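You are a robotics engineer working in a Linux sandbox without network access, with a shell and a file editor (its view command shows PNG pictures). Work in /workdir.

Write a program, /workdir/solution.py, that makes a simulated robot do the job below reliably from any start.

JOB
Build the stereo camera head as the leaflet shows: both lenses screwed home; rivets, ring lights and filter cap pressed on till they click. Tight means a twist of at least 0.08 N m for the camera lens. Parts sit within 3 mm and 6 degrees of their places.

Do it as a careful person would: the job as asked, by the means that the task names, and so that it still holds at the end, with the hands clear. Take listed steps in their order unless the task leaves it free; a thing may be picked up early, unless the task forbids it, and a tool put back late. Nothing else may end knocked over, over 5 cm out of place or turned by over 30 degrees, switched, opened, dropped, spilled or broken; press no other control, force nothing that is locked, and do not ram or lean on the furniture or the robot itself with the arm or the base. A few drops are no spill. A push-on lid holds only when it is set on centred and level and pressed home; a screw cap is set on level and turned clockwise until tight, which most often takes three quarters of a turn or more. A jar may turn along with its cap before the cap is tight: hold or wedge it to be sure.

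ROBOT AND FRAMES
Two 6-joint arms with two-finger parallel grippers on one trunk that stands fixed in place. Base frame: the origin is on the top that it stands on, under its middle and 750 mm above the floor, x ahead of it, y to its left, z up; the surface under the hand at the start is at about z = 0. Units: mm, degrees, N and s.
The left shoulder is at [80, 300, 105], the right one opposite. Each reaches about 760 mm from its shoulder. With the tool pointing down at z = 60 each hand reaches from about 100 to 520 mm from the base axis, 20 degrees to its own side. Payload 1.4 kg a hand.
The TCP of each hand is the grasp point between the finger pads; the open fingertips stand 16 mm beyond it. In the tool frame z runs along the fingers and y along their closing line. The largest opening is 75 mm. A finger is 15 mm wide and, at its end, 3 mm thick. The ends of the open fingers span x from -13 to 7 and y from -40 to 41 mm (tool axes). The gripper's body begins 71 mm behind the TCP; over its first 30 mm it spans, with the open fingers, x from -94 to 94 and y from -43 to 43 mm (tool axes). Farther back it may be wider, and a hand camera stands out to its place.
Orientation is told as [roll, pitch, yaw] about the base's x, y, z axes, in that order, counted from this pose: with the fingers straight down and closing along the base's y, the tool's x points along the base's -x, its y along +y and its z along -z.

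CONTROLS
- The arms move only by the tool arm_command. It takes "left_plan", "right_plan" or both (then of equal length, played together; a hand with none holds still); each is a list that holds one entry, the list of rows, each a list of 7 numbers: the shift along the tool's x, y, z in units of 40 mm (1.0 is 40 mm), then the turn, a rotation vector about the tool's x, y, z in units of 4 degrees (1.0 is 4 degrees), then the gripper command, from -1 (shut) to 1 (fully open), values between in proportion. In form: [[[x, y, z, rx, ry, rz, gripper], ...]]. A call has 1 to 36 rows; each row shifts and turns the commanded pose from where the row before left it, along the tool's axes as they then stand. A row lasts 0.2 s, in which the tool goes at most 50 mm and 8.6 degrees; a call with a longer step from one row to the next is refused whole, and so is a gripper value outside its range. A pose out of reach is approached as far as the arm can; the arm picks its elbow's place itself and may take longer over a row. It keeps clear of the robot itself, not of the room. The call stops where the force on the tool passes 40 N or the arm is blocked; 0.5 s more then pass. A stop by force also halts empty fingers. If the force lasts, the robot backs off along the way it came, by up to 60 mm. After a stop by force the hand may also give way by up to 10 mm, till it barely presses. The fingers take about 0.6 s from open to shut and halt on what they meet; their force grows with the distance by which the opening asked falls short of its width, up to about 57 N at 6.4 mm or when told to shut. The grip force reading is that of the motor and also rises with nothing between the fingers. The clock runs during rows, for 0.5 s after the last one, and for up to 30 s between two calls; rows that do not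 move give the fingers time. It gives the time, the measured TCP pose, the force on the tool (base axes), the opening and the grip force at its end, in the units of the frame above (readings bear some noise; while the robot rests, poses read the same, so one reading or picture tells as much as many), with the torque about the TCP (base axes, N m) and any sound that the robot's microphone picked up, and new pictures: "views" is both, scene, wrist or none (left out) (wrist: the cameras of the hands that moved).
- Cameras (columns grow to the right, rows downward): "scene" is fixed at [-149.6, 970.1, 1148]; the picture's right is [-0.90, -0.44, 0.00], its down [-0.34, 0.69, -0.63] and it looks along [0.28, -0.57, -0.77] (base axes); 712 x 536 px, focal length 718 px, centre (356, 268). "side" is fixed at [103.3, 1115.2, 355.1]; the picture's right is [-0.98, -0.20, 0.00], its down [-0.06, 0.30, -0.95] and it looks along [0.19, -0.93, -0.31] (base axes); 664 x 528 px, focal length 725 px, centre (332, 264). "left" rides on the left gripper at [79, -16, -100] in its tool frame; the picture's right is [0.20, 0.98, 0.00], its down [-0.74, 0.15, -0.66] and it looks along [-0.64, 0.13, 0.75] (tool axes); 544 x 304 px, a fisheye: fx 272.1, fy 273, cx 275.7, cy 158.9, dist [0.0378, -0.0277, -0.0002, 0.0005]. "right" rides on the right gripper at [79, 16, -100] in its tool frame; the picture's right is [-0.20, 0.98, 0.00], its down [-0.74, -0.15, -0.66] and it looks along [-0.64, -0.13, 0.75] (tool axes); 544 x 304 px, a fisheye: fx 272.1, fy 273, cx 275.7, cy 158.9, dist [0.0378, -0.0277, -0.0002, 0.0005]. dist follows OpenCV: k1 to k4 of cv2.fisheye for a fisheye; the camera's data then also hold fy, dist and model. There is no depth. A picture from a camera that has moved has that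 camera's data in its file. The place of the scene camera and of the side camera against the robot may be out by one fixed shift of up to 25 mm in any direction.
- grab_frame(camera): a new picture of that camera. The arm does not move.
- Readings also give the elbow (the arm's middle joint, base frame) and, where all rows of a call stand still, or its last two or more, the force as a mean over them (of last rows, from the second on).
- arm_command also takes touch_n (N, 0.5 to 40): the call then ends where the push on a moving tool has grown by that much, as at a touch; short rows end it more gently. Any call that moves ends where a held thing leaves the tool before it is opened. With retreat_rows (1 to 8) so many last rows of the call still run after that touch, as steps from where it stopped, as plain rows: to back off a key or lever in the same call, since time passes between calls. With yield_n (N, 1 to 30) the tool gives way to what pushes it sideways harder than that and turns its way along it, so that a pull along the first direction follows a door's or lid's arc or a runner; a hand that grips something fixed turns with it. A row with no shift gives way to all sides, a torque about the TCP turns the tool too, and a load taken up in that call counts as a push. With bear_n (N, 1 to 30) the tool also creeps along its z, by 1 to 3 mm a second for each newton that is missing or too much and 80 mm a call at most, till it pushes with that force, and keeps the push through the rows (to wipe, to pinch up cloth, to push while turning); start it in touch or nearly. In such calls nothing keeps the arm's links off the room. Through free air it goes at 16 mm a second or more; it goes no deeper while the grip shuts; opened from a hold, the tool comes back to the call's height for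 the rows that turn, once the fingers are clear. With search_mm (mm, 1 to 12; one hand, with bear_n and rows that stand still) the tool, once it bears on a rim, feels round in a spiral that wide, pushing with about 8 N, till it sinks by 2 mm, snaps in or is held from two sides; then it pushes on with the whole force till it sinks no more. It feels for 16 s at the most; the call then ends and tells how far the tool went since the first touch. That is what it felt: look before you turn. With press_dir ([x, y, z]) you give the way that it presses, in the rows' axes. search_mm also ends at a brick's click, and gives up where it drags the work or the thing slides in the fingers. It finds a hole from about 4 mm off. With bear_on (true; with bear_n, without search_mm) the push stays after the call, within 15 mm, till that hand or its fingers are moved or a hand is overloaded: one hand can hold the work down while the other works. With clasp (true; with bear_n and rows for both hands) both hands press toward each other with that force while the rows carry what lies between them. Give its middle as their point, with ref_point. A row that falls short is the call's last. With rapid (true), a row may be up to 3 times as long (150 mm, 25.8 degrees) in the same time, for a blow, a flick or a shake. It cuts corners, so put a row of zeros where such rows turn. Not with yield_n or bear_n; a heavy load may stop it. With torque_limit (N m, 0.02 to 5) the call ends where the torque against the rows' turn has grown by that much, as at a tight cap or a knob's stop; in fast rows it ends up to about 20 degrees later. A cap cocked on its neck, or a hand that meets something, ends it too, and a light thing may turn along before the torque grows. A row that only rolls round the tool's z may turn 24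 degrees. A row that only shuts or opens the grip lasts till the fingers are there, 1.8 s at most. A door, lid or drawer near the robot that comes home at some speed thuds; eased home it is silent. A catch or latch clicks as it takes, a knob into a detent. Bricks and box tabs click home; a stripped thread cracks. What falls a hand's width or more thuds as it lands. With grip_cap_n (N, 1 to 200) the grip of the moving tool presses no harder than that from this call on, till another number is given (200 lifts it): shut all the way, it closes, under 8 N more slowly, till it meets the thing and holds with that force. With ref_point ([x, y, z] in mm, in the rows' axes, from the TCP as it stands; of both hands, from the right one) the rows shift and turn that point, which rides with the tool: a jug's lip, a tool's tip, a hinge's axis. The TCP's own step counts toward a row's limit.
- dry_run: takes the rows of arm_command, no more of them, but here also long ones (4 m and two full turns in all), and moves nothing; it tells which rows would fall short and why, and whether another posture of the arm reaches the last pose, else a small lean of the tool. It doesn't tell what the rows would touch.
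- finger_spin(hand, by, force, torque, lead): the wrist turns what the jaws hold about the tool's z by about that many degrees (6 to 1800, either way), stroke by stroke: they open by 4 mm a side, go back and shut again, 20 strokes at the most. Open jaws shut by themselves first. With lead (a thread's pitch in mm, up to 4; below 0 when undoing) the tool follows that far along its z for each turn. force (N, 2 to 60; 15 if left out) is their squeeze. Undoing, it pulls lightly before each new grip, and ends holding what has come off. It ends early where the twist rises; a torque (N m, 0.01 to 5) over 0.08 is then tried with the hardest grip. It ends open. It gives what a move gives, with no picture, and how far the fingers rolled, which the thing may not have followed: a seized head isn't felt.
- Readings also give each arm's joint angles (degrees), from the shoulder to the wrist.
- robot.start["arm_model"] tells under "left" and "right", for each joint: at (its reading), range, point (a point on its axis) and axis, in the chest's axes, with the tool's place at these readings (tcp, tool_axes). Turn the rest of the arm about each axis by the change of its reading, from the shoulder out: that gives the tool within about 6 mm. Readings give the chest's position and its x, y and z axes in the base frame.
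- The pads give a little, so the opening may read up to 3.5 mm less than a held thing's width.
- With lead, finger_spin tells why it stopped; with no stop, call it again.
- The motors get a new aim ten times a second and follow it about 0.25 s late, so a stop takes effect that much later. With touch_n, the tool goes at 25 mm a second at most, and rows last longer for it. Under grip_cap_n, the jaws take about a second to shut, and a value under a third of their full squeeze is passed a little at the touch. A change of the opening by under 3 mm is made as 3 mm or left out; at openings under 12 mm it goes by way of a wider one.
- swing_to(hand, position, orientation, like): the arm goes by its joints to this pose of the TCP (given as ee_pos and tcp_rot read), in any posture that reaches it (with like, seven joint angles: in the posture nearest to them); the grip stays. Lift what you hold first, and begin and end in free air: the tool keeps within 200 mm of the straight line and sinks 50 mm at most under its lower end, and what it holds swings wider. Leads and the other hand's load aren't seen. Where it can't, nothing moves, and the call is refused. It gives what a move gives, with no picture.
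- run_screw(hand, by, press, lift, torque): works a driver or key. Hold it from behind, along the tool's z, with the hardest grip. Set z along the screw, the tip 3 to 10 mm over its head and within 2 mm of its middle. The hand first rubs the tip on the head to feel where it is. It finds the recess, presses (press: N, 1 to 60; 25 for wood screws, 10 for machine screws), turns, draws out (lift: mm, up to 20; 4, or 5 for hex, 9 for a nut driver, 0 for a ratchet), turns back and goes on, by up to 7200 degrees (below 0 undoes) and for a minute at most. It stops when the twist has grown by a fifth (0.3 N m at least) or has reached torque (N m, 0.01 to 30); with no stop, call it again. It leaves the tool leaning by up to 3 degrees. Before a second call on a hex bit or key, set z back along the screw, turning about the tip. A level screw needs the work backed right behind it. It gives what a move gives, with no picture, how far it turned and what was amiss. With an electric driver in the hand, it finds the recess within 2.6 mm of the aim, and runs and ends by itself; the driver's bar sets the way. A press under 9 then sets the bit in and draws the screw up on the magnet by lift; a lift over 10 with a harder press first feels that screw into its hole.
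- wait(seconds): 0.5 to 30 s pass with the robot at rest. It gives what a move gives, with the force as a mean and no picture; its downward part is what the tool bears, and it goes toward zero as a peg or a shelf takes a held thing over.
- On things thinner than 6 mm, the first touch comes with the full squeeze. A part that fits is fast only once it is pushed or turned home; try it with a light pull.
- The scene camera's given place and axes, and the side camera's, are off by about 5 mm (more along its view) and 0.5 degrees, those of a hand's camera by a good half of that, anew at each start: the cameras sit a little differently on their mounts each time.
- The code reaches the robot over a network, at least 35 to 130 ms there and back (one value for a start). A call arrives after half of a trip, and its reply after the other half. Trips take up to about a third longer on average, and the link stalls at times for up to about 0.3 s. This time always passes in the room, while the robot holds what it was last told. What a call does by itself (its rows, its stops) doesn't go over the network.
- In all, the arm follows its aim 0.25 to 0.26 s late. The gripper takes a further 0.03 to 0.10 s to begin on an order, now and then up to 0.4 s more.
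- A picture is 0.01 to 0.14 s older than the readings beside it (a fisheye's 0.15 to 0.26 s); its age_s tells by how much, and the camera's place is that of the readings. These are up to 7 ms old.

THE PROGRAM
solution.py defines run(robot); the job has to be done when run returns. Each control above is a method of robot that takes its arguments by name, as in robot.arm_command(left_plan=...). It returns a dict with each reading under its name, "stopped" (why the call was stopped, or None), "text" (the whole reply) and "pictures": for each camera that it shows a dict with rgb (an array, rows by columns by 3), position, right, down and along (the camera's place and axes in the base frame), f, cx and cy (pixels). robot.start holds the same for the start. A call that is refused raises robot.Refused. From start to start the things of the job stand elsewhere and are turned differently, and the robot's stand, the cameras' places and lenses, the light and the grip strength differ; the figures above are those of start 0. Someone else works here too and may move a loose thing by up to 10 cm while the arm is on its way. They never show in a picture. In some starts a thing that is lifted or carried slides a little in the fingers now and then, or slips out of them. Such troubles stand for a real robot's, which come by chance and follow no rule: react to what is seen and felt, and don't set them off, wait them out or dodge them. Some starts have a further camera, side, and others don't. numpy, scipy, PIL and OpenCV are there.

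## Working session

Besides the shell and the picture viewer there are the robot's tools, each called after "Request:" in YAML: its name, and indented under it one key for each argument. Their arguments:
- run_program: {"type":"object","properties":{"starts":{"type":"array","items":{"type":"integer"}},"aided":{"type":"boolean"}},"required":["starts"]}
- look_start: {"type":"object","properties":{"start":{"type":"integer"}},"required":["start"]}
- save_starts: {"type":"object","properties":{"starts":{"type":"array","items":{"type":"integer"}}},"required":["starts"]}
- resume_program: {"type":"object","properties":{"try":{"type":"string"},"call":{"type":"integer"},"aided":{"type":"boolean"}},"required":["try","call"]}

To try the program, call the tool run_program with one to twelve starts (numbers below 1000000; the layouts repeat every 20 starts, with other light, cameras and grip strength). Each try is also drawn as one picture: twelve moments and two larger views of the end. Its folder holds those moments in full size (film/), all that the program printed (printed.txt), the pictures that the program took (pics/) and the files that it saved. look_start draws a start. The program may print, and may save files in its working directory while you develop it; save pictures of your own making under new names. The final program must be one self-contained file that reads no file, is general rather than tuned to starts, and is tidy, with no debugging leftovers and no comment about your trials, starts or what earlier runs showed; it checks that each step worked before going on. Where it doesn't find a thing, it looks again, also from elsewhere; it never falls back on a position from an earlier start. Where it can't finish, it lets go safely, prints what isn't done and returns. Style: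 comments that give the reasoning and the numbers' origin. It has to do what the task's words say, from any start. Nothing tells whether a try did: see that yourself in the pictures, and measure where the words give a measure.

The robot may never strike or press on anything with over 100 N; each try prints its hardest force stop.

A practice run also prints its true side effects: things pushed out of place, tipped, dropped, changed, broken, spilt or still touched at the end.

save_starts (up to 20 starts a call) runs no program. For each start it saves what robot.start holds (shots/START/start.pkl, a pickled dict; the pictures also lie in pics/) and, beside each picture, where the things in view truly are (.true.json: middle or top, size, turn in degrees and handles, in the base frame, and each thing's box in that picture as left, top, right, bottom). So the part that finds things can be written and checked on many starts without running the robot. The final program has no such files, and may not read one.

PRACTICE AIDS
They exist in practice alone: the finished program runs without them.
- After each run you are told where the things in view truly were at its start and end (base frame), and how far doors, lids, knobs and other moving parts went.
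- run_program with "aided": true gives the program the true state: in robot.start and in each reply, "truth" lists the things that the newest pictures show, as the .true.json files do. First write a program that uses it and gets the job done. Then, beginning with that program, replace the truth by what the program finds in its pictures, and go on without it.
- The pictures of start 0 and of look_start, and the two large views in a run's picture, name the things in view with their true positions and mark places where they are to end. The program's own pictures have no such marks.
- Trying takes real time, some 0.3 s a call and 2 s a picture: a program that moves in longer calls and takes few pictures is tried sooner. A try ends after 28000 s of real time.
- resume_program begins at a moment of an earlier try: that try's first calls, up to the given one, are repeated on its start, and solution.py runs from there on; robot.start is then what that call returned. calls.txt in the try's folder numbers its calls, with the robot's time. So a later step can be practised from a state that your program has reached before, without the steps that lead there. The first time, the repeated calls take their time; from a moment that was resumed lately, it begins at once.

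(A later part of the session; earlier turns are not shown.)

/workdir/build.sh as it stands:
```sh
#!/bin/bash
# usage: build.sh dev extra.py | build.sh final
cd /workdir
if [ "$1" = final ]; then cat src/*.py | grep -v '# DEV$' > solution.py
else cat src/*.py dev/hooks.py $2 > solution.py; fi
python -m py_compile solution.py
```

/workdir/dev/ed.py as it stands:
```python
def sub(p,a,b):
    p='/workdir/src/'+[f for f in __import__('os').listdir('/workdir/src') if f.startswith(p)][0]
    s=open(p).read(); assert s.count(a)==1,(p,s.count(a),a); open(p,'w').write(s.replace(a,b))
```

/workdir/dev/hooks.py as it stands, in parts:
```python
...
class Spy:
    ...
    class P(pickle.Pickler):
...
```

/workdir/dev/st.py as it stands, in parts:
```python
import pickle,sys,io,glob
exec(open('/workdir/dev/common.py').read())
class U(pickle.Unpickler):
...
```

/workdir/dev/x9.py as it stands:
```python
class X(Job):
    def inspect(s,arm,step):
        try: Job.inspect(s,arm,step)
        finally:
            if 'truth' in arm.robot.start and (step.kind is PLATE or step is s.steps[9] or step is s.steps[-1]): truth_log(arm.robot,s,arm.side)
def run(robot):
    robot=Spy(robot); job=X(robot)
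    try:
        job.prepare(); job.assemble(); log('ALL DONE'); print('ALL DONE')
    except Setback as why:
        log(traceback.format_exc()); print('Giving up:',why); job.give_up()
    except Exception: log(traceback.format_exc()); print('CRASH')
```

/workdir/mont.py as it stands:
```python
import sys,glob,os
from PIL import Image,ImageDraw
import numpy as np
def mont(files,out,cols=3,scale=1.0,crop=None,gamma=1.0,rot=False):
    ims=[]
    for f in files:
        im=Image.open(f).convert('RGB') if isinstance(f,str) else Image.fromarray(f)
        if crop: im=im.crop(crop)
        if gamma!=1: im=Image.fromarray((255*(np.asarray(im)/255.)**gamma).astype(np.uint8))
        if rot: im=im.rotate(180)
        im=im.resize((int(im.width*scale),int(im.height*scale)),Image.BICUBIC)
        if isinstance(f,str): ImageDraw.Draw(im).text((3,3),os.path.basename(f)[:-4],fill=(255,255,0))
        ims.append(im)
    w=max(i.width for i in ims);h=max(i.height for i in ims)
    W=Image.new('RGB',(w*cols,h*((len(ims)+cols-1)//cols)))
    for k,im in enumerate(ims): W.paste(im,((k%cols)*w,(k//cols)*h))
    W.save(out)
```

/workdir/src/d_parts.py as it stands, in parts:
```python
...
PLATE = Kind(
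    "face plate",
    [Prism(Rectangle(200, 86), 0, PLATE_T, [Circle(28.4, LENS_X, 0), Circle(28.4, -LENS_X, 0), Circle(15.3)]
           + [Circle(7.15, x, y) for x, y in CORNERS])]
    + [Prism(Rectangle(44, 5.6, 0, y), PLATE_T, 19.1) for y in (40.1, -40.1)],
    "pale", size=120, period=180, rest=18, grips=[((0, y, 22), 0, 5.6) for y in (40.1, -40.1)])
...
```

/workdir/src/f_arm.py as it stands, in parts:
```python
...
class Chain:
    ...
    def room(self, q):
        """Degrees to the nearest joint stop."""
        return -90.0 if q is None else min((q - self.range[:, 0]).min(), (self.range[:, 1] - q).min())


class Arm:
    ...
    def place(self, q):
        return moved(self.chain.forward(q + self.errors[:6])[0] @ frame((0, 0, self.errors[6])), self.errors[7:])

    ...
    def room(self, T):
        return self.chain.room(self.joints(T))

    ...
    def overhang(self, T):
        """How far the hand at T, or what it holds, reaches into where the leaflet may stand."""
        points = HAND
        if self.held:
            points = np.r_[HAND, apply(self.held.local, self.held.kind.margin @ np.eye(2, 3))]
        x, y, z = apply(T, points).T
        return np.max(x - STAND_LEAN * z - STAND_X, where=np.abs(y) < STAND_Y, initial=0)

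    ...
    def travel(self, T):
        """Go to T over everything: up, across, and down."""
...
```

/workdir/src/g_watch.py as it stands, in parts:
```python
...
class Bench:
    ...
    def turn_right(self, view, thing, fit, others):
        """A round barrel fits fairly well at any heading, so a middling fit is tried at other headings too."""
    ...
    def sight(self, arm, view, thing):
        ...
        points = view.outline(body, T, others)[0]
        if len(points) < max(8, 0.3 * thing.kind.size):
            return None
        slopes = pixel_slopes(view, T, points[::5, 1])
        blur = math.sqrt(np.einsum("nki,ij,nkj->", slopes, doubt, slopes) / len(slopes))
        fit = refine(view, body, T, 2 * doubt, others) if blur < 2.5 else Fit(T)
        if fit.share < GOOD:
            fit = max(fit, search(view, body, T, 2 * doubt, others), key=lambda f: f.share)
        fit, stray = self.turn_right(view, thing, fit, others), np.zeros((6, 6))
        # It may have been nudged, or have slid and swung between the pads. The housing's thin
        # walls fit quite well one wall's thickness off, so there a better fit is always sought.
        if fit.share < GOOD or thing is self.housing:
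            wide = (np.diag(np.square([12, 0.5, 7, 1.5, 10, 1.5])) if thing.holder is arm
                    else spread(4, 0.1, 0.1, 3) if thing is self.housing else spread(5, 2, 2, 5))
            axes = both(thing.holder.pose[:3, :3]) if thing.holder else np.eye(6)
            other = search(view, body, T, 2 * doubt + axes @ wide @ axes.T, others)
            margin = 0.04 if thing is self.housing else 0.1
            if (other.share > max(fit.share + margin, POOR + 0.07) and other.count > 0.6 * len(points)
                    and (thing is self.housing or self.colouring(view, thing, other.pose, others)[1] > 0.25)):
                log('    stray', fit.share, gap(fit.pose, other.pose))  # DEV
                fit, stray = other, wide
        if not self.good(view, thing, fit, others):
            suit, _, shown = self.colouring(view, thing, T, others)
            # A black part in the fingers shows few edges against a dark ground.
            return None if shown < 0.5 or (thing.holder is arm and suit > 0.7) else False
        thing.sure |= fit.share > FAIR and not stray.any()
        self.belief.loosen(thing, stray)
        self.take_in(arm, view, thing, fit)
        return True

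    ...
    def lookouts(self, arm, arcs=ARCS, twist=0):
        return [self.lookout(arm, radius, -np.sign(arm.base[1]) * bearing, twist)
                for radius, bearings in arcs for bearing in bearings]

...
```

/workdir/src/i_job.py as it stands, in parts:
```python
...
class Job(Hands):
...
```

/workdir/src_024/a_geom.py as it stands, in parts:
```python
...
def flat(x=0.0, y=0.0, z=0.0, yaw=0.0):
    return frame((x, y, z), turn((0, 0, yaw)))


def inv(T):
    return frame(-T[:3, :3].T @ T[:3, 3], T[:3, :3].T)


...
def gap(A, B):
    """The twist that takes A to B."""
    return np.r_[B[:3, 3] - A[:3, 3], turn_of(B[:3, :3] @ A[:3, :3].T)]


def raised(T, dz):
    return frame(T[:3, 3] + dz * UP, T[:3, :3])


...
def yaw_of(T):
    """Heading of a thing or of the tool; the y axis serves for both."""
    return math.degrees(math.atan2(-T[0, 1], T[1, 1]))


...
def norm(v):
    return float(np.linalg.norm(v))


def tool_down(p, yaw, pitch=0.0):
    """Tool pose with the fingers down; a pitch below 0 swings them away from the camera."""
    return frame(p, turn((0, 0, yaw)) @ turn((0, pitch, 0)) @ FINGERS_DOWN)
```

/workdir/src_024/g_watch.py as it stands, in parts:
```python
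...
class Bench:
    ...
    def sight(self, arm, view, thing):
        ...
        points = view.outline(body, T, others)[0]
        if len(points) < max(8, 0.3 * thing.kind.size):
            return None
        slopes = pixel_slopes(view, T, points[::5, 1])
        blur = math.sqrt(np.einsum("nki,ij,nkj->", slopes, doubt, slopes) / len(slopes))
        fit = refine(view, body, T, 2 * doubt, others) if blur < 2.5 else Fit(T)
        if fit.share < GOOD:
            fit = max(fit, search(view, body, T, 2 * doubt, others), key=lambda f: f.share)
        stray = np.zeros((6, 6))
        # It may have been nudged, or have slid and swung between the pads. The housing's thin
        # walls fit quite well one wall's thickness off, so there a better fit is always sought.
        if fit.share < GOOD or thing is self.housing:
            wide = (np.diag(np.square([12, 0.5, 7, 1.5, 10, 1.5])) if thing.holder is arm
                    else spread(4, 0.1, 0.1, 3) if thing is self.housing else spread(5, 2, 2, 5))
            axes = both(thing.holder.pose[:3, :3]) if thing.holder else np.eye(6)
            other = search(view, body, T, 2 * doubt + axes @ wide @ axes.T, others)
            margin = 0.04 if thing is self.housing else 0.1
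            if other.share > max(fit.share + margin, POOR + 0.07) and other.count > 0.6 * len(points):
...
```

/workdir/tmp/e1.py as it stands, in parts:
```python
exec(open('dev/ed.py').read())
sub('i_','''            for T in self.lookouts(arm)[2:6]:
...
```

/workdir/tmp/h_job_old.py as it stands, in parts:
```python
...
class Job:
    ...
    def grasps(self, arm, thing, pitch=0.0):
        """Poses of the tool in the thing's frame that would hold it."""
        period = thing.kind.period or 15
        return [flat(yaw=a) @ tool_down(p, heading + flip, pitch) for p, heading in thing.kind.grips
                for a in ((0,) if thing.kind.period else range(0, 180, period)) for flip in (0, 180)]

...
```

```bash
cd /workdir && python - <<'E'
exec(open('dev/ed.py').read())
sub('g_','''        fit, stray = self.turn_right(view, thing, fit, others), np.zeros((6, 6))
''','''        stray = np.zeros((6, 6))
''')
sub('g_','''                fit, stray = other, wide
''','''                fit, stray = other, wide
        fit = self.turn_right(view, thing, fit, others)
''')
E
cat > dev/t7.py <<'E'
exec(open('/workdir/dev/common.py').read())
def log(*a): pass
class R: pass
r=R(); r.start=pickle.load(open('shots/15/start.pkl','rb'))
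job=Job(r); arm=job.arms[0]
paths=[]
def play(path,**k):
    paths.append(path); arm.q=path[-1]; arm.pose=arm.place(arm.q)
arm.play=play; arm.pin_aim=lambda:None; arm.aim_known=True
def report(tag):
    p=paths[-1]; P=[arm.place(q) for q in p]
    o=[arm.overhang(T) for T in P]; st=[norm(gap(a,b)[:3]) for a,b in zip(P,P[1:])]
    print(tag,len(p),'over',np.round(o).astype(int).tolist(),'maxstep %.0f'%max(st+[0]),'room %.1f'%min(arm.chain.room(q) for q in p))
for T in job.lookouts(arm):
    try: arm.travel(T); report('look %s'%T[:3,3].round())
    except Setback as e: print(T[:3,3],e)
plate=job.plate; plate.local=flat(385,545,18,100.6); g=PLATE.grasps[0]
for g in PLATE.grasps:
  for yaw in (-110.26,70):
    arm.held=None
    try:
        arm.travel(raised(flat(385,545,18,100.6)@g.pose,30))
        plate.local=inv(g.pose); plate.holder=arm; arm.held=plate
        t=time.time(); arm.travel(tool_down((200,20,100),yaw)); report('plate %.0f -> %.0f %.2fs'%(yaw_of(flat(yaw=100.6)@g.pose),yaw,time.time()-t))
    except Setback as e: print(e)
arm=job.arms[1]; arm.play=play; arm.pin_aim=lambda:None; arm.aim_known=True
for T in job.lookouts(arm)+job.lookouts(arm,twist=50)+[tool_down((420,-120,70),20),tool_down((200,0,100),60)]:
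    try: arm.travel(T); report('look %s'%T[:3,3].round())
    except Setback as e: print(T[:3,3],e)
E
python dev/t7.py
```

```text
look [134.  72. 135.] 23 over [0, 0, 0, 0, 0, 0, 0, 0, 0, 0, 0, 0, 0, 0, 0, 0, 0, 0, 0, 0, 0, 0, 0] maxstep 42 room 10.2
look [230. 130. 135.] 7 over [0, 0, 0, 0, 0, 0, 0] maxstep 28 room 10.2
look [292. 238. 135.] 7 over [0, 0, 0, 0, 0, 0, 0] maxstep 31 room 10.2
look [292. 362. 135.] 7 over [0, 0, 0, 0, 0, 0, 0] maxstep 31 room 10.2
look [230. 470. 135.] 8 over [0, 0, 0, 0, 0, 0, 0, 0] maxstep 28 room 10.2
look [150. 522. 135.] 6 over [0, 0, 0, 0, 0, 0] maxstep 30 room 10.2
look [ 91. 447. 135.] 5 over [0, 0, 0, 0, 0] maxstep 35 room 7.7
look [171. 400. 135.] 9 over [0, 0, 0, 0, 0, 0, 0, 0, 0] maxstep 18 room 7.7
look [209. 313. 135.] 9 over [0, 0, 0, 0, 0, 0, 0, 0, 0] maxstep 19 room 7.7
look [187. 220. 135.] 9 over [0, 0, 0, 0, 0, 0, 0, 0, 0] maxstep 19 room 7.7
look [111. 159. 135.] 9 over [0, 0, 0, 0, 0, 0, 0, 0, 0] maxstep 19 room 7.7
look [225. 586. 120.] 28 over [0, 0, 0, 0, 0, 0, 0, 0, 0, 0, 0, 0, 0, 0, 0, 0, 0, 0, 0, 0, 0, 0, 0, 0, 0, 0, 0, 0] maxstep 35 room 7.7
look [330. 489. 120.] 7 over [0, 0, 0, 0, 0, 0, 0] maxstep 36 room 9.1
look [353. 357. 120.] 7 over [0, 0, 0, 0, 0, 0, 0] maxstep 34 room 9.2
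look [350. 187. 120.] 8 over [0, 0, 0, 0, 0, 0, 0, 0] maxstep 39 room 10.7
look [293.  67. 120.] 7 over [0, 0, 0, 0, 0, 0, 0] maxstep 34 room 9.1
look [184.  -6. 120.] 6 over [0, 0, 0, 0, 0, 0] maxstep 41 room 9.1
plate 101 -> -110 0.03s 36 over [69, 60, 45, 15, 0, 0, 0, 0, 0, 0, 0, 0, 0, 0, 0, 0, 0, 0, 0, 0, 0, 0, 0, 0, 0, 0, 0, 0, 0, 0, 0, 0, 0, 0, 0, 0] maxstep 30 room 9.6
the left arm can't reach [200.  20. 108.]
the left arm can't reach [286. 538. 108.]
the left arm can't reach [200.  20. 108.]
plate 101 -> -110 0.04s 36 over [70, 62, 47, 16, 0, 0, 0, 0, 0, 0, 0, 0, 0, 0, 0, 0, 0, 0, 0, 0, 0, 0, 0, 0, 0, 0, 0, 0, 0, 0, 0, 0, 0, 0, 0, 0] maxstep 37 room 4.3
the left arm can't reach [200.  20. 108.]
plate -79 -> -110 0.03s 27 over [69, 60, 45, 15, 0, 0, 0, 0, 0, 0, 0, 0, 0, 0, 0, 0, 0, 0, 0, 0, 0, 0, 0, 0, 0, 0, 0] maxstep 40 room 4.7
the left arm can't reach [200.  20. 108.]
look [134. -72. 135.] 18 over [21, 0, 0, 0, 0, 0, 0, 0, 0, 0, 0, 0, 0, 0, 0, 0, 0, 0] maxstep 36 room 8.9
look [ 230. -130.  135.] 7 over [0, 0, 0, 0, 0, 0, 0] maxstep 28 room 10.3
look [ 292. -238.  135.] 8 over [0, 0, 0, 0, 0, 0, 0, 0] maxstep 28 room 10.3
look [ 292. -362.  135.] 7 over [0, 0, 0, 0, 0, 0, 0] maxstep 31 room 10.3
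look [ 230. -470.  135.] 8 over [0, 0, 0, 0, 0, 0, 0, 0] maxstep 28 room 10.3
look [ 150. -523.  135.] 6 over [0, 0, 0, 0, 0, 0] maxstep 30 room 10.3
look [  91. -447.  135.] 5 over [0, 0, 0, 0, 0] maxstep 35 room 7.7
look [ 171. -400.  135.] 9 over [0, 0, 0, 0, 0, 0, 0, 0, 0] maxstep 18 room 7.7
look [ 209. -313.  135.] 9 over [0, 0, 0, 0, 0, 0, 0, 0, 0] maxstep 19 room 7.7
look [ 187. -221.  135.] 9 over [0, 0, 0, 0, 0, 0, 0, 0, 0] maxstep 19 room 7.7
look [ 111. -159.  135.] 9 over [0, 0, 0, 0, 0, 0, 0, 0, 0] maxstep 19 room 7.7
look [ 225. -586.  120.] 27 over [0, 0, 0, 0, 0, 0, 0, 0, 0, 0, 0, 0, 0, 0, 0, 0, 0, 0, 0, 0, 0, 0, 0, 0, 0, 0, 0] maxstep 37 room 7.8
look [ 330. -489.  120.] 7 over [0, 0, 0, 0, 0, 0, 0] maxstep 36 room 9.1
look [ 353. -357.  120.] 7 over [0, 0, 0, 0, 0, 0, 0] maxstep 34 room 9.2
look [ 350. -187.  120.] 8 over [0, 0, 0, 0, 0, 0, 0, 0] maxstep 39 room 10.7
look [293. -67. 120.] 7 over [0, 0, 0, 0, 0, 0, 0] maxstep 34 room 9.1
look [184.   6. 120.] 6 over [0, 0, 0, 0, 0, 0] maxstep 41 room 9.1
look [134. -72. 135.] 12 over [0, 0, 0, 0, 0, 0, 0, 0, 0, 0, 0, 0] maxstep 13 room 9.1
look [ 230. -130.  135.] 7 over [0, 0, 0, 0, 0, 0, 0] maxstep 28 room 10.3
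look [ 292. -238.  135.] 8 over [0, 0, 0, 0, 0, 0, 0, 0] maxstep 28 room 10.3
look [ 292. -362.  135.] 8 over [0, 0, 0, 0, 0, 0, 0, 0] maxstep 28 room 10.3
look [ 230. -470.  135.] 7 over [0, 0, 0, 0, 0, 0, 0] maxstep 31 room 10.3
look [ 150. -523.  135.] 6 over [0, 0, 0, 0, 0, 0] maxstep 30 room 10.3
look [  91. -447.  135.] 5 over [0, 0, 0, 0, 0] maxstep 34 room 6.7
look [ 171. -400.  135.] 9 over [0, 0, 0, 0, 0, 0, 0, 0, 0] maxstep 18 room 6.7
look [ 209. -313.  135.] 9 over [0, 0, 0, 0, 0, 0, 0, 0, 0] maxstep 19 room 6.7
look [ 187. -221.  135.] 9 over [0, 0, 0, 0, 0, 0, 0, 0, 0] maxstep 19 room 6.7
look [ 111. -159.  135.] 9 over [0, 0, 0, 0, 0, 0, 0, 0, 0] maxstep 19 room 6.7
look [ 225. -586.  120.] 27 over [0, 0, 0, 0, 0, 0, 0, 0, 0, 0, 0, 0, 0, 0, 0, 0, 0, 0, 0, 0, 0, 0, 0, 0, 0, 0, 0] maxstep 37 room 6.8
look [ 330. -489.  120.] 7 over [0, 0, 0, 0, 0, 0, 0] maxstep 36 room 10.3
look [ 353. -357.  120.] 6 over [0, 0, 0, 0, 0, 0] maxstep 41 room 10.5
look [ 370. -187.  120.] 8 over [0, 0, 0, 0, 0, 0, 0, 0] maxstep 39 room 10.3
look [293. -67. 120.] 7 over [0, 0, 0, 0, 0, 0, 0] maxstep 36 room 10.3
look [184.   6. 120.] 6 over [0, 0, 0, 0, 0, 0] maxstep 41 room 10.3
look [ 420. -120.   70.] 25 over [0, 0, 0, 0, 0, 0, 0, 0, 0, 0, 0, 0, 0, 0, 0, 0, 0, 0, 0, 0, 17, 51, 67, 80, 93] maxstep 34 room 7.6
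look [200.   0. 100.] 15 over [80, 67, 51, 17, 0, 0, 0, 0, 0, 0, 0, 0, 0, 0, 0] maxstep 48 room 7.6
```

```bash
cd /workdir && ./build.sh dev dev/x9.py && python -m pyflakes solution.py 2>/dev/null | head
```

```text
(no output)
```

Request:
run_program:
  starts: [50,55,69,52,54,40,42,43,44,45,46,47]

```text
start 50: the program ran to its end; ended at 1213 s after 716 calls; force stops 0; side effects: none; picture: runs/025_start50/film.png
truly, at the start (base frame, mm): camera housing middle [267.0, 105.0, 21.0], turned -31.0 degrees; dot projector middle [235.0, 503.0, 25.0], turned -83.0 degrees; face plate middle [395.0, 454.0, 28.0], turned -83.0 degrees; sensor board middle [300.0, 488.0, 18.0], turned -83.0 degrees; lens mount middle [243.0, 440.0, 17.0], turned -83.0 degrees; sensor board middle [311.0, 399.0, 18.0], turned -83.0 degrees; lens mount middle [251.0, 374.0, 17.0], turned -83.0 degrees; push rivet middle [260.0, -182.0, 21.0], turned -90.0 degrees; push rivet middle [260.0, -232.0, 21.0], turned -90.0 degrees; push rivet middle [260.0, -282.0, 21.0], turned -90.0 degrees; push rivet middle [260.0, -332.0, 21.0], turned -90.0 degrees; camera lens middle [342.0, -197.0, 22.0], turned -90.0 degrees; camera lens middle [342.0, -263.0, 22.0], turned -90.0 degrees; ring light middle [408.0, -209.0, 10.0], turned -90.0 degrees; ring light middle [408.0, -305.0, 10.0], turned -90.0 degrees; filter cap middle [342.0, -325.0, 12.0], turned -90.0 degrees
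truly, at the end (base frame, mm): camera housing middle [217.0, -62.0, 21.0], turned 30.0 degrees; dot projector middle [217.0, -62.0, 39.0], turned 119.0 degrees; face plate middle [218.0, -62.0, 52.0], turned 29.0 degrees; sensor board middle [261.0, -37.0, 28.0], turned -150.0 degrees; lens mount middle [174.0, -87.0, 42.0], turned -152.0 degrees; sensor board middle [174.0, -86.0, 28.0], turned -151.0 degrees; lens mount middle [261.0, -37.0, 42.0], turned -150.0 degrees; push rivet middle [155.0, -135.0, 44.0], turned -72.0 degrees; push rivet middle [280.0, 11.0, 44.0], turned -84.0 degrees; push rivet middle [123.0, -78.0, 44.0], turned -12.0 degrees; push rivet middle [312.0, -45.0, 44.0], turned -43.0 degrees; camera lens middle [174.0, -87.0, 65.0], turned -105.0 degrees; camera lens middle [261.0, -37.0, 65.0], turned -40.0 degrees; ring light middle [174.0, -86.0, 52.0], turned -104.0 degrees; ring light middle [261.0, -37.0, 52.0], turned -43.0 degrees; filter cap middle [217.0, -62.0, 54.0], turned -44.0 degrees
ALL DONE

start 55: the program ran to its end; ended at 1375 s after 789 calls; force stops 0; side effects: none; picture: runs/025_start55/film.png
truly, at the start (base frame, mm): camera housing middle [220.0, 179.0, 21.0], turned 100.0 degrees; dot projector middle [235.0, 630.0, 25.0], turned -90.0 degrees; face plate middle [409.0, 544.0, 28.0], turned -79.0 degrees; sensor board middle [297.0, 608.0, 18.0], turned -90.0 degrees; lens mount middle [235.0, 566.0, 17.0], turned -90.0 degrees; sensor board middle [298.0, 518.0, 18.0], turned -90.0 degrees; lens mount middle [236.0, 500.0, 17.0], turned -90.0 degrees; push rivet middle [263.0, -92.0, 21.0], turned -91.0 degrees; push rivet middle [262.0, -142.0, 21.0], turned -91.0 degrees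; push rivet middle [261.0, -192.0, 21.0], turned -91.0 degrees; push rivet middle [260.0, -242.0, 21.0], turned -91.0 degrees; camera lens middle [345.0, -108.0, 22.0], turned -91.0 degrees; camera lens middle [344.0, -174.0, 22.0], turned -91.0 degrees; ring light middle [411.0, -122.0, 10.0], turned -91.0 degrees; ring light middle [409.0, -218.0, 10.0], turned -91.0 degrees; filter cap middle [342.0, -236.0, 12.0], turned -91.0 degrees
truly, at the end (base frame, mm): camera housing middle [170.0, -17.0, 21.0], turned 71.0 degrees; dot projector middle [170.0, -16.0, 39.0], turned 71.0 degrees; face plate middle [170.0, -17.0, 52.0], turned 71.0 degrees; sensor board middle [154.0, -64.0, 28.0], turned -111.0 degrees; lens mount middle [154.0, -64.0, 42.0], turned -110.0 degrees; sensor board middle [186.0, 31.0, 28.0], turned -109.0 degrees; lens mount middle [186.0, 31.0, 42.0], turned -109.0 degrees; push rivet middle [110.0, -92.0, 44.0], turned -51.0 degrees; push rivet middle [230.0, 59.0, 44.0], turned -81.0 degrees; push rivet middle [171.0, -113.0, 44.0], turned -52.0 degrees; push rivet middle [168.0, 80.0, 44.0], turned -36.0 degrees; camera lens middle [154.0, -64.0, 65.0], turned -99.0 degrees; camera lens middle [186.0, 31.0, 65.0], turned -81.0 degrees; ring light middle [153.0, -64.0, 52.0], turned -97.0 degrees; ring light middle [186.0, 31.0, 52.0], turned -99.0 degrees; filter cap middle [170.0, -16.0, 54.0], turned -22.0 degrees
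ALL DONE

start 69: the program ran to its end; ended at 1267 s after 711 calls; force stops 0; side effects: none; picture: runs/025_start69/film.png
truly, at the start (base frame, mm): camera housing middle [244.0, 55.0, 21.0], turned -117.0 degrees; dot projector middle [233.0, 433.0, 25.0], turned -86.0 degrees; face plate middle [396.0, 405.0, 28.0], turned 97.0 degrees; sensor board middle [297.0, 415.0, 18.0], turned -86.0 degrees; lens mount middle [238.0, 370.0, 17.0], turned -86.0 degrees; sensor board middle [304.0, 325.0, 18.0], turned -86.0 degrees; lens mount middle [243.0, 304.0, 17.0], turned -86.0 degrees; push rivet middle [265.0, -255.0, 21.0], turned -90.0 degrees; push rivet middle [265.0, -305.0, 21.0], turned -90.0 degrees; push rivet middle [265.0, -355.0, 21.0], turned -90.0 degrees; push rivet middle [265.0, -405.0, 21.0], turned -90.0 degrees; camera lens middle [347.0, -270.0, 22.0], turned -90.0 degrees; camera lens middle [347.0, -336.0, 22.0], turned -90.0 degrees; ring light middle [413.0, -282.0, 10.0], turned -90.0 degrees; ring light middle [413.0, -378.0, 10.0], turned -90.0 degrees; filter cap middle [347.0, -398.0, 12.0], turned -90.0 degrees
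truly, at the end (base frame, mm): camera housing middle [165.0, -24.0, 21.0], turned -102.0 degrees; dot projector middle [165.0, -24.0, 39.0], turned 168.0 degrees; face plate middle [165.0, -25.0, 52.0], turned -102.0 degrees; sensor board middle [176.0, 24.0, 28.0], turned -102.0 degrees; lens mount middle [176.0, 24.0, 42.0], turned -104.0 degrees; sensor board middle [155.0, -74.0, 28.0], turned -102.0 degrees; lens mount middle [155.0, -74.0, 42.0], turned -104.0 degrees; push rivet middle [152.0, 71.0, 44.0], turned -27.0 degrees; push rivet middle [178.0, -120.0, 44.0], turned -27.0 degrees; push rivet middle [216.0, 57.0, 44.0], turned -12.0 degrees; push rivet middle [115.0, -106.0, 44.0], turned 2.0 degrees; camera lens middle [176.0, 24.0, 65.0], turned -15.0 degrees; camera lens middle [155.0, -74.0, 65.0], turned -29.0 degrees; ring light middle [176.0, 24.0, 52.0], turned -12.0 degrees; ring light middle [155.0, -74.0, 52.0], turned 63.0 degrees; filter cap middle [165.0, -24.0, 54.0], turned 63.0 degrees
ALL DONE

start 52: the program ran to its end; ended at 1172 s after 681 calls; force stops 0; side effects: none; picture: runs/025_start52/film.png
truly, at the start (base frame, mm): camera housing middle [226.0, 144.0, 21.0], turned 20.0 degrees; dot projector middle [242.0, 591.0, 25.0], turned -89.0 degrees; face plate middle [405.0, 563.0, 27.0], turned -109.0 degrees; sensor board middle [304.0, 568.0, 18.0], turned -89.0 degrees; lens mount middle [243.0, 527.0, 17.0], turned -89.0 degrees; sensor board middle [305.0, 478.0, 18.0], turned -89.0 degrees; lens mount middle [243.0, 461.0, 17.0], turned -89.0 degrees; push rivet middle [271.0, -113.0, 21.0], turned -91.0 degrees; push rivet middle [270.0, -163.0, 21.0], turned -91.0 degrees; push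 rivet middle [268.0, -213.0, 21.0], turned -91.0 degrees; push rivet middle [267.0, -263.0, 21.0], turned -91.0 degrees; camera lens middle [353.0, -130.0, 22.0], turned -91.0 degrees; camera lens middle [351.0, -196.0, 22.0], turned -91.0 degrees; ring light middle [418.0, -144.0, 10.0], turned -91.0 degrees; ring light middle [416.0, -240.0, 10.0], turned -91.0 degrees; filter cap middle [349.0, -258.0, 12.0], turned -91.0 degrees
truly, at the end (base frame, mm): camera housing middle [170.0, -23.0, 21.0], turned 80.0 degrees; dot projector middle [170.0, -23.0, 39.0], turned 80.0 degrees; face plate middle [171.0, -22.0, 52.0], turned 80.0 degrees; sensor board middle [179.0, 27.0, 28.0], turned -100.0 degrees; lens mount middle [179.0, 27.0, 42.0], turned -101.0 degrees; sensor board middle [162.0, -72.0, 28.0], turned -99.0 degrees; lens mount middle [162.0, -72.0, 42.0], turned -102.0 degrees; push rivet middle [123.0, -106.0, 44.0], turned -55.0 degrees; push rivet middle [218.0, 61.0, 44.0], turned -55.0 degrees; push rivet middle [187.0, -117.0, 44.0], turned -56.0 degrees; push rivet middle [154.0, 72.0, 44.0], turned -40.0 degrees; camera lens middle [162.0, -72.0, 65.0], turned -104.0 degrees; camera lens middle [179.0, 27.0, 65.0], turned -102.0 degrees; ring light middle [162.0, -71.0, 52.0], turned -101.0 degrees; ring light middle [179.0, 27.0, 52.0], turned -101.0 degrees; filter cap middle [170.0, -23.0, 54.0], turned -26.0 degrees
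ALL DONE

start 54: the program ran to its end; ended at 1366 s after 779 calls; force stops 0; side effects: none; picture: runs/025_start54/film.png
truly, at the start (base frame, mm): camera housing middle [228.0, 288.0, 21.0], turned -110.0 degrees; dot projector middle [245.0, 658.0, 25.0], turned -90.0 degrees; face plate middle [332.0, 512.0, 27.0], turned -92.0 degrees; sensor board middle [307.0, 635.0, 18.0], turned -90.0 degrees; lens mount middle [245.0, 594.0, 17.0], turned -90.0 degrees; sensor board middle [307.0, 545.0, 19.0], turned -90.0 degrees; lens mount middle [245.0, 528.0, 17.0], turned -90.0 degrees; push rivet middle [267.0, -54.0, 21.0], turned -88.0 degrees; push rivet middle [269.0, -104.0, 21.0], turned -88.0 degrees; push rivet middle [271.0, -154.0, 21.0], turned -88.0 degrees; push rivet middle [273.0, -204.0, 21.0], turned -88.0 degrees; camera lens middle [350.0, -65.0, 22.0], turned -88.0 degrees; camera lens middle [352.0, -131.0, 22.0], turned -88.0 degrees; ring light middle [416.0, -75.0, 10.0], turned -88.0 degrees; ring light middle [420.0, -171.0, 10.0], turned -88.0 degrees; filter cap middle [355.0, -193.0, 12.0], turned -88.0 degrees
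truly, at the end (base frame, mm): camera housing middle [202.0, 44.0, 21.0], turned 175.0 degrees; dot projector middle [201.0, 43.0, 39.0], turned 85.0 degrees; face plate middle [202.0, 43.0, 52.0], turned 175.0 degrees; sensor board middle [252.0, 40.0, 28.0], turned 174.0 degrees; lens mount middle [251.0, 40.0, 42.0], turned 174.0 degrees; sensor board middle [152.0, 48.0, 28.0], turned 175.0 degrees; lens mount middle [152.0, 47.0, 42.0], turned 175.0 degrees; push rivet middle [114.0, 84.0, 44.0], turned -32.0 degrees; push rivet middle [294.0, 69.0, 44.0], turned -151.0 degrees; push rivet middle [289.0, 4.0, 44.0], turned -73.0 degrees; push rivet middle [109.0, 19.0, 44.0], turned -20.0 degrees; camera lens middle [152.0, 47.0, 65.0], turned -96.0 degrees; camera lens middle [251.0, 40.0, 65.0], turned -112.0 degrees; ring light middle [152.0, 47.0, 52.0], turned -96.0 degrees; ring light middle [251.0, 39.0, 52.0], turned -112.0 degrees; filter cap middle [201.0, 43.0, 54.0], turned -96.0 degrees
ALL DONE

start 40: the program ran to its end; ended at 1186 s after 672 calls; force stops 0; side effects: none; picture: runs/025_start40/film.png
truly, at the start (base frame, mm): camera housing middle [296.0, 160.0, 21.0], turned 28.0 degrees; dot projector middle [246.0, 643.0, 25.0], turned -94.0 degrees; face plate middle [398.0, 579.0, 28.0], turned 74.0 degrees; sensor board middle [306.0, 616.0, 18.0], turned -94.0 degrees; lens mount middle [242.0, 579.0, 17.0], turned -94.0 degrees; sensor board middle [301.0, 526.0, 18.0], turned -94.0 degrees; lens mount middle [238.0, 513.0, 17.0], turned -94.0 degrees; push rivet middle [270.0, -108.0, 21.0], turned -91.0 degrees; push rivet middle [269.0, -158.0, 21.0], turned -91.0 degrees; push rivet middle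 [269.0, -208.0, 21.0], turned -91.0 degrees; push rivet middle [268.0, -258.0, 21.0], turned -91.0 degrees; camera lens middle [352.0, -124.0, 22.0], turned -91.0 degrees; camera lens middle [351.0, -190.0, 22.0], turned -91.0 degrees; ring light middle [418.0, -137.0, 10.0], turned -91.0 degrees; ring light middle [417.0, -233.0, 10.0], turned -91.0 degrees; filter cap middle [350.0, -252.0, 12.0], turned -91.0 degrees
truly, at the end (base frame, mm): camera housing middle [184.0, -32.0, 21.0], turned 59.0 degrees; dot projector middle [183.0, -31.0, 39.0], turned 149.0 degrees; face plate middle [184.0, -31.0, 52.0], turned -121.0 degrees; sensor board middle [158.0, -74.0, 28.0], turned -122.0 degrees; lens mount middle [158.0, -75.0, 42.0], turned -121.0 degrees; sensor board middle [209.0, 11.0, 28.0], turned -121.0 degrees; lens mount middle [210.0, 11.0, 42.0], turned -123.0 degrees; push rivet middle [109.0, -92.0, 44.0], turned -47.0 degrees; push rivet middle [259.0, 29.0, 44.0], turned -75.0 degrees; push rivet middle [164.0, -126.0, 44.0], turned -48.0 degrees; push rivet middle [203.0, 62.0, 44.0], turned -48.0 degrees; camera lens middle [158.0, -75.0, 65.0], turned -108.0 degrees; camera lens middle [210.0, 11.0, 65.0], turned -109.0 degrees; ring light middle [158.0, -74.0, 52.0], turned -109.0 degrees; ring light middle [209.0, 11.0, 52.0], turned -108.0 degrees; filter cap middle [183.0, -31.0, 54.0], turned -18.0 degrees
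ALL DONE

start 42: the program ran to its end; ended at 1265 s after 736 calls; force stops 1, the hardest at 40 N; side effects: none; picture: runs/025_start42/film.png
truly, at the start (base frame, mm): camera housing middle [212.0, 142.0, 21.0], turned -136.0 degrees; dot projector middle [245.0, 558.0, 25.0], turned -90.0 degrees; face plate middle [416.0, 570.0, 25.0], turned -92.0 degrees; sensor board middle [307.0, 535.0, 18.0], turned -90.0 degrees; lens mount middle [245.0, 494.0, 17.0], turned -90.0 degrees; sensor board middle [307.0, 445.0, 18.0], turned -90.0 degrees; lens mount middle [245.0, 428.0, 17.0], turned -90.0 degrees; push rivet middle [271.0, -146.0, 21.0], turned -90.0 degrees; push rivet middle [271.0, -196.0, 21.0], turned -90.0 degrees; push rivet middle [270.0, -246.0, 21.0], turned -90.0 degrees; push rivet middle [270.0, -296.0, 21.0], turned -90.0 degrees; camera lens middle [353.0, -161.0, 22.0], turned -90.0 degrees; camera lens middle [352.0, -227.0, 22.0], turned -90.0 degrees; ring light middle [419.0, -173.0, 10.0], turned -90.0 degrees; ring light middle [418.0, -269.0, 10.0], turned -90.0 degrees; filter cap middle [352.0, -289.0, 12.0], turned -90.0 degrees
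truly, at the end (base frame, mm): camera housing middle [208.0, -46.0, 21.0], turned -151.0 degrees; dot projector middle [208.0, -47.0, 39.0], turned 119.0 degrees; face plate middle [208.0, -46.0, 52.0], turned 29.0 degrees; sensor board middle [164.0, -71.0, 28.0], turned -151.0 degrees; lens mount middle [164.0, -71.0, 42.0], turned -151.0 degrees; sensor board middle [252.0, -22.0, 28.0], turned -152.0 degrees; lens mount middle [252.0, -22.0, 42.0], turned -152.0 degrees; push rivet middle [113.0, -63.0, 44.0], turned -46.0 degrees; push rivet middle [303.0, -30.0, 44.0], turned -62.0 degrees; push rivet middle [145.0, -119.0, 44.0], turned -47.0 degrees; push rivet middle [271.0, 26.0, 44.0], turned -50.0 degrees; camera lens middle [164.0, -71.0, 65.0], turned -108.0 degrees; camera lens middle [252.0, -22.0, 65.0], turned -124.0 degrees; ring light middle [164.0, -70.0, 52.0], turned -130.0 degrees; ring light middle [252.0, -22.0, 52.0], turned -33.0 degrees; filter cap middle [208.0, -47.0, 54.0], turned -48.0 degrees
ALL DONE

start 43: the program ran to its end; ended at 1580 s after 904 calls; force stops 0; side effects: none; picture: runs/025_start43/film.png
truly, at the start (base frame, mm): camera housing middle [222.0, 79.0, 21.0], turned -159.0 degrees; dot projector middle [240.0, 460.0, 25.0], turned -93.0 degrees; face plate middle [380.0, 388.0, 28.0], turned 124.0 degrees; sensor board middle [300.0, 434.0, 18.0], turned -92.0 degrees; lens mount middle [237.0, 396.0, 17.0], turned -93.0 degrees; sensor board middle [296.0, 344.0, 18.0], turned -93.0 degrees; lens mount middle [234.0, 330.0, 17.0], turned -93.0 degrees; push rivet middle [277.0, -273.0, 21.0], turned -95.0 degrees; push rivet middle [273.0, -322.0, 21.0], turned -95.0 degrees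; push rivet middle [269.0, -372.0, 21.0], turned -95.0 degrees; push rivet middle [265.0, -422.0, 21.0], turned -95.0 degrees; camera lens middle [358.0, -294.0, 22.0], turned -95.0 degrees; camera lens middle [352.0, -360.0, 22.0], turned -95.0 degrees; ring light middle [422.0, -311.0, 10.0], turned -95.0 degrees; ring light middle [415.0, -407.0, 10.0], turned -95.0 degrees; filter cap middle [347.0, -422.0, 12.0], turned -95.0 degrees
truly, at the end (base frame, mm): camera housing middle [222.0, -43.0, 21.0], turned -159.0 degrees; dot projector middle [222.0, -43.0, 39.0], turned -159.0 degrees; face plate middle [222.0, -43.0, 52.0], turned -159.0 degrees; sensor board middle [174.0, -62.0, 28.0], turned -159.0 degrees; lens mount middle [269.0, -26.0, 42.0], turned -159.0 degrees; sensor board middle [269.0, -25.0, 28.0], turned -159.0 degrees; lens mount middle [175.0, -61.0, 42.0], turned -161.0 degrees; push rivet middle [125.0, -46.0, 44.0], turned -17.0 degrees; push rivet middle [318.0, -41.0, 44.0], turned -48.0 degrees; push rivet middle [149.0, -106.0, 44.0], turned -16.0 degrees; push rivet middle [294.0, 19.0, 44.0], turned -30.0 degrees; camera lens middle [175.0, -61.0, 65.0], turned -32.0 degrees; camera lens middle [269.0, -26.0, 65.0], turned 30.0 degrees; ring light middle [175.0, -61.0, 52.0], turned -30.0 degrees; ring light middle [269.0, -25.0, 52.0], turned 30.0 degrees; filter cap middle [222.0, -43.0, 54.0], turned 1.0 degrees
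ALL DONE

start 44: the program ran to its end; ended at 1489 s after 848 calls; force stops 0; side effects: none; picture: runs/025_start44/film.png
truly, at the start (base frame, mm): camera housing middle [261.0, 246.0, 21.0], turned 173.0 degrees; dot projector middle [235.0, 589.0, 25.0], turned -87.0 degrees; face plate middle [390.0, 528.0, 28.0], turned -87.0 degrees; sensor board middle [298.0, 569.0, 18.0], turned -87.0 degrees; lens mount middle [238.0, 525.0, 17.0], turned -87.0 degrees; sensor board middle [302.0, 479.0, 18.0], turned -87.0 degrees; lens mount middle [241.0, 460.0, 17.0], turned -87.0 degrees; push rivet middle [261.0, -116.0, 21.0], turned -90.0 degrees; push rivet middle [261.0, -166.0, 21.0], turned -90.0 degrees; push rivet middle [262.0, -216.0, 21.0], turned -90.0 degrees; push rivet middle [262.0, -266.0, 21.0], turned -90.0 degrees; camera lens middle [343.0, -131.0, 22.0], turned -90.0 degrees; camera lens middle [343.0, -197.0, 22.0], turned -90.0 degrees; ring light middle [409.0, -142.0, 10.0], turned -90.0 degrees; ring light middle [410.0, -238.0, 10.0], turned -90.0 degrees; filter cap middle [344.0, -259.0, 12.0], turned -90.0 degrees
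truly, at the end (base frame, mm): camera housing middle [193.0, 12.0, 21.0], turned 172.0 degrees; dot projector middle [194.0, 12.0, 39.0], turned 83.0 degrees; face plate middle [194.0, 12.0, 52.0], turned 172.0 degrees; sensor board middle [144.0, 19.0, 28.0], turned 172.0 degrees; lens mount middle [144.0, 19.0, 42.0], turned 171.0 degrees; sensor board middle [243.0, 6.0, 28.0], turned 171.0 degrees; lens mount middle [243.0, 6.0, 42.0], turned 171.0 degrees; push rivet middle [99.0, -8.0, 44.0], turned -34.0 degrees; push rivet middle [279.0, -32.0, 44.0], turned -81.0 degrees; push rivet middle [108.0, 56.0, 44.0], turned -9.0 degrees; push rivet middle [287.0, 32.0, 44.0], turned -68.0 degrees; camera lens middle [243.0, 6.0, 65.0], turned -86.0 degrees; camera lens middle [144.0, 19.0, 65.0], turned -40.0 degrees; ring light middle [244.0, 6.0, 52.0], turned -114.0 degrees; ring light middle [144.0, 19.0, 52.0], turned -99.0 degrees; filter cap middle [194.0, 12.0, 54.0], turned -24.0 degrees
ALL DONE

start 45: the program ran to its end; ended at 467 s after 291 calls; force stops 0; side effects: none; picture: runs/025_start45/film.png
truly, at the start (base frame, mm): camera housing middle [299.0, 218.0, 21.0], turned 42.0 degrees; dot projector middle [240.0, 645.0, 25.0], turned -92.0 degrees; face plate middle [375.0, 669.0, 28.0], turned 99.0 degrees; sensor board middle [301.0, 619.0, 18.0], turned -92.0 degrees; lens mount middle [237.0, 581.0, 17.0], turned -92.0 degrees; sensor board middle [297.0, 529.0, 18.0], turned -92.0 degrees; lens mount middle [234.0, 515.0, 17.0], turned -92.0 degrees; push rivet middle [273.0, -73.0, 21.0], turned -93.0 degrees; push rivet middle [270.0, -123.0, 21.0], turned -93.0 degrees; push rivet middle [267.0,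 -173.0, 21.0], turned -93.0 degrees; push rivet middle [264.0, -223.0, 21.0], turned -93.0 degrees; camera lens middle [354.0, -93.0, 22.0], turned -93.0 degrees; camera lens middle [350.0, -159.0, 22.0], turned -93.0 degrees; ring light middle [419.0, -109.0, 10.0], turned -93.0 degrees; ring light middle [414.0, -204.0, 10.0], turned -93.0 degrees; filter cap middle [347.0, -221.0, 12.0], turned -93.0 degrees
truly, at the end (base frame, mm): camera housing middle [186.0, -7.0, 21.0], turned 72.0 degrees; dot projector middle [187.0, -8.0, 39.0], turned 72.0 degrees; face plate middle [375.0, 665.0, 24.0], turned 97.0 degrees; sensor board middle [171.0, -55.0, 28.0], turned -108.0 degrees; lens mount middle [171.0, -55.0, 42.0], turned -108.0 degrees; sensor board middle [201.0, 40.0, 28.0], turned -108.0 degrees; lens mount middle [201.0, 40.0, 42.0], turned -107.0 degrees; push rivet middle [273.0, -73.0, 21.0], turned -93.0 degrees; push rivet middle [270.0, -123.0, 21.0], turned -93.0 degrees; push rivet middle [267.0, -173.0, 21.0], turned -93.0 degrees; push rivet middle [264.0, -223.0, 21.0], turned -93.0 degrees; camera lens middle [354.0, -93.0, 22.0], turned -93.0 degrees; camera lens middle [350.0, -159.0, 22.0], turned -93.0 degrees; ring light middle [419.0, -109.0, 10.0], turned -93.0 degrees; ring light middle [414.0, -204.0, 10.0], turned -93.0 degrees; filter cap middle [347.0, -221.0, 12.0], turned -93.0 degrees
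Giving up: the face plate is out of reach
Not done: face plate, rivet, rivet, rivet, rivet, lens, lens, filter cap, ring light, ring light

start 46: the program ran to its end; ended at 1829 s after 1012 calls; force stops 0; side effects: none; picture: runs/025_start46/film.png
truly, at the start (base frame, mm): camera housing middle [248.0, 75.0, 21.0], turned 19.0 degrees; dot projector middle [250.0, 544.0, 25.0], turned -94.0 degrees; face plate middle [397.0, 523.0, 26.0], turned 120.0 degrees; sensor board middle [311.0, 517.0, 18.0], turned -94.0 degrees; lens mount middle [246.0, 480.0, 17.0], turned -94.0 degrees; sensor board middle [305.0, 427.0, 18.0], turned -94.0 degrees; lens mount middle [242.0, 414.0, 17.0], turned -94.0 degrees; push rivet middle [271.0, -150.0, 21.0], turned -93.0 degrees; push rivet middle [269.0, -200.0, 21.0], turned -93.0 degrees; push rivet middle [266.0, -250.0, 21.0], turned -93.0 degrees; push rivet middle [263.0, -300.0, 21.0], turned -93.0 degrees; camera lens middle [352.0, -170.0, 22.0], turned -93.0 degrees; camera lens middle [349.0, -236.0, 22.0], turned -93.0 degrees; ring light middle [418.0, -185.0, 10.0], turned -93.0 degrees; ring light middle [413.0, -281.0, 10.0], turned -93.0 degrees; filter cap middle [346.0, -297.0, 12.0], turned -93.0 degrees
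truly, at the end (base frame, mm): camera housing middle [214.0, -51.0, 21.0], turned 20.0 degrees; dot projector middle [215.0, -51.0, 39.0], turned 110.0 degrees; face plate middle [215.0, -50.0, 52.0], turned 20.0 degrees; sensor board middle [167.0, -68.0, 28.0], turned -160.0 degrees; lens mount middle [168.0, -67.0, 42.0], turned -161.0 degrees; sensor board middle [262.0, -34.0, 28.0], turned -161.0 degrees; lens mount middle [262.0, -34.0, 42.0], turned -160.0 degrees; push rivet middle [118.0, -51.0, 44.0], turned -53.0 degrees; push rivet middle [311.0, -51.0, 44.0], turned -71.0 degrees; push rivet middle [140.0, -112.0, 44.0], turned -57.0 degrees; push rivet middle [289.0, 10.0, 44.0], turned -108.0 degrees; camera lens middle [168.0, -67.0, 65.0], turned -103.0 degrees; camera lens middle [262.0, -34.0, 65.0], turned -117.0 degrees; ring light middle [167.0, -67.0, 52.0], turned -103.0 degrees; ring light middle [262.0, -33.0, 52.0], turned -43.0 degrees; filter cap middle [215.0, -51.0, 54.0], turned -56.0 degrees
ALL DONE

start 47: the program ran to its end; ended at 1277 s after 720 calls; force stops 0; side effects: none; picture: runs/025_start47/film.png
truly, at the start (base frame, mm): camera housing middle [223.0, 98.0, 21.0], turned 91.0 degrees; dot projector middle [234.0, 572.0, 25.0], turned -90.0 degrees; face plate middle [310.0, 406.0, 24.0], turned 89.0 degrees; sensor board middle [296.0, 549.0, 18.0], turned -90.0 degrees; lens mount middle [234.0, 508.0, 17.0], turned -90.0 degrees; sensor board middle [295.0, 459.0, 19.0], turned -90.0 degrees; lens mount middle [233.0, 442.0, 17.0], turned -90.0 degrees; push rivet middle [265.0, -155.0, 21.0], turned -90.0 degrees; push rivet middle [265.0, -205.0, 21.0], turned -90.0 degrees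; push rivet middle [265.0, -255.0, 21.0], turned -90.0 degrees; push rivet middle [265.0, -305.0, 21.0], turned -90.0 degrees; camera lens middle [347.0, -170.0, 22.0], turned -90.0 degrees; camera lens middle [347.0, -236.0, 22.0], turned -90.0 degrees; ring light middle [413.0, -182.0, 10.0], turned -90.0 degrees; ring light middle [413.0, -278.0, 10.0], turned -90.0 degrees; filter cap middle [347.0, -298.0, 12.0], turned -90.0 degrees
truly, at the end (base frame, mm): camera housing middle [177.0, -23.0, 21.0], turned 76.0 degrees; dot projector middle [177.0, -23.0, 39.0], turned 76.0 degrees; face plate middle [178.0, -22.0, 52.0], turned -104.0 degrees; sensor board middle [189.0, 26.0, 28.0], turned -105.0 degrees; lens mount middle [190.0, 26.0, 42.0], turned -106.0 degrees; sensor board middle [165.0, -71.0, 28.0], turned -103.0 degrees; lens mount middle [165.0, -71.0, 42.0], turned -106.0 degrees; push rivet middle [168.0, 73.0, 44.0], turned -70.0 degrees; push rivet middle [186.0, -118.0, 44.0], turned -57.0 degrees; push rivet middle [231.0, 57.0, 44.0], turned -73.0 degrees; push rivet middle [123.0, -103.0, 44.0], turned -14.0 degrees; camera lens middle [190.0, 26.0, 65.0], turned -76.0 degrees; camera lens middle [165.0, -71.0, 65.0], turned -31.0 degrees; ring light middle [190.0, 26.0, 52.0], turned -104.0 degrees; ring light middle [165.0, -71.0, 52.0], turned -29.0 degrees; filter cap middle [177.0, -23.0, 54.0], turned -14.0 degrees
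ALL DONE
```

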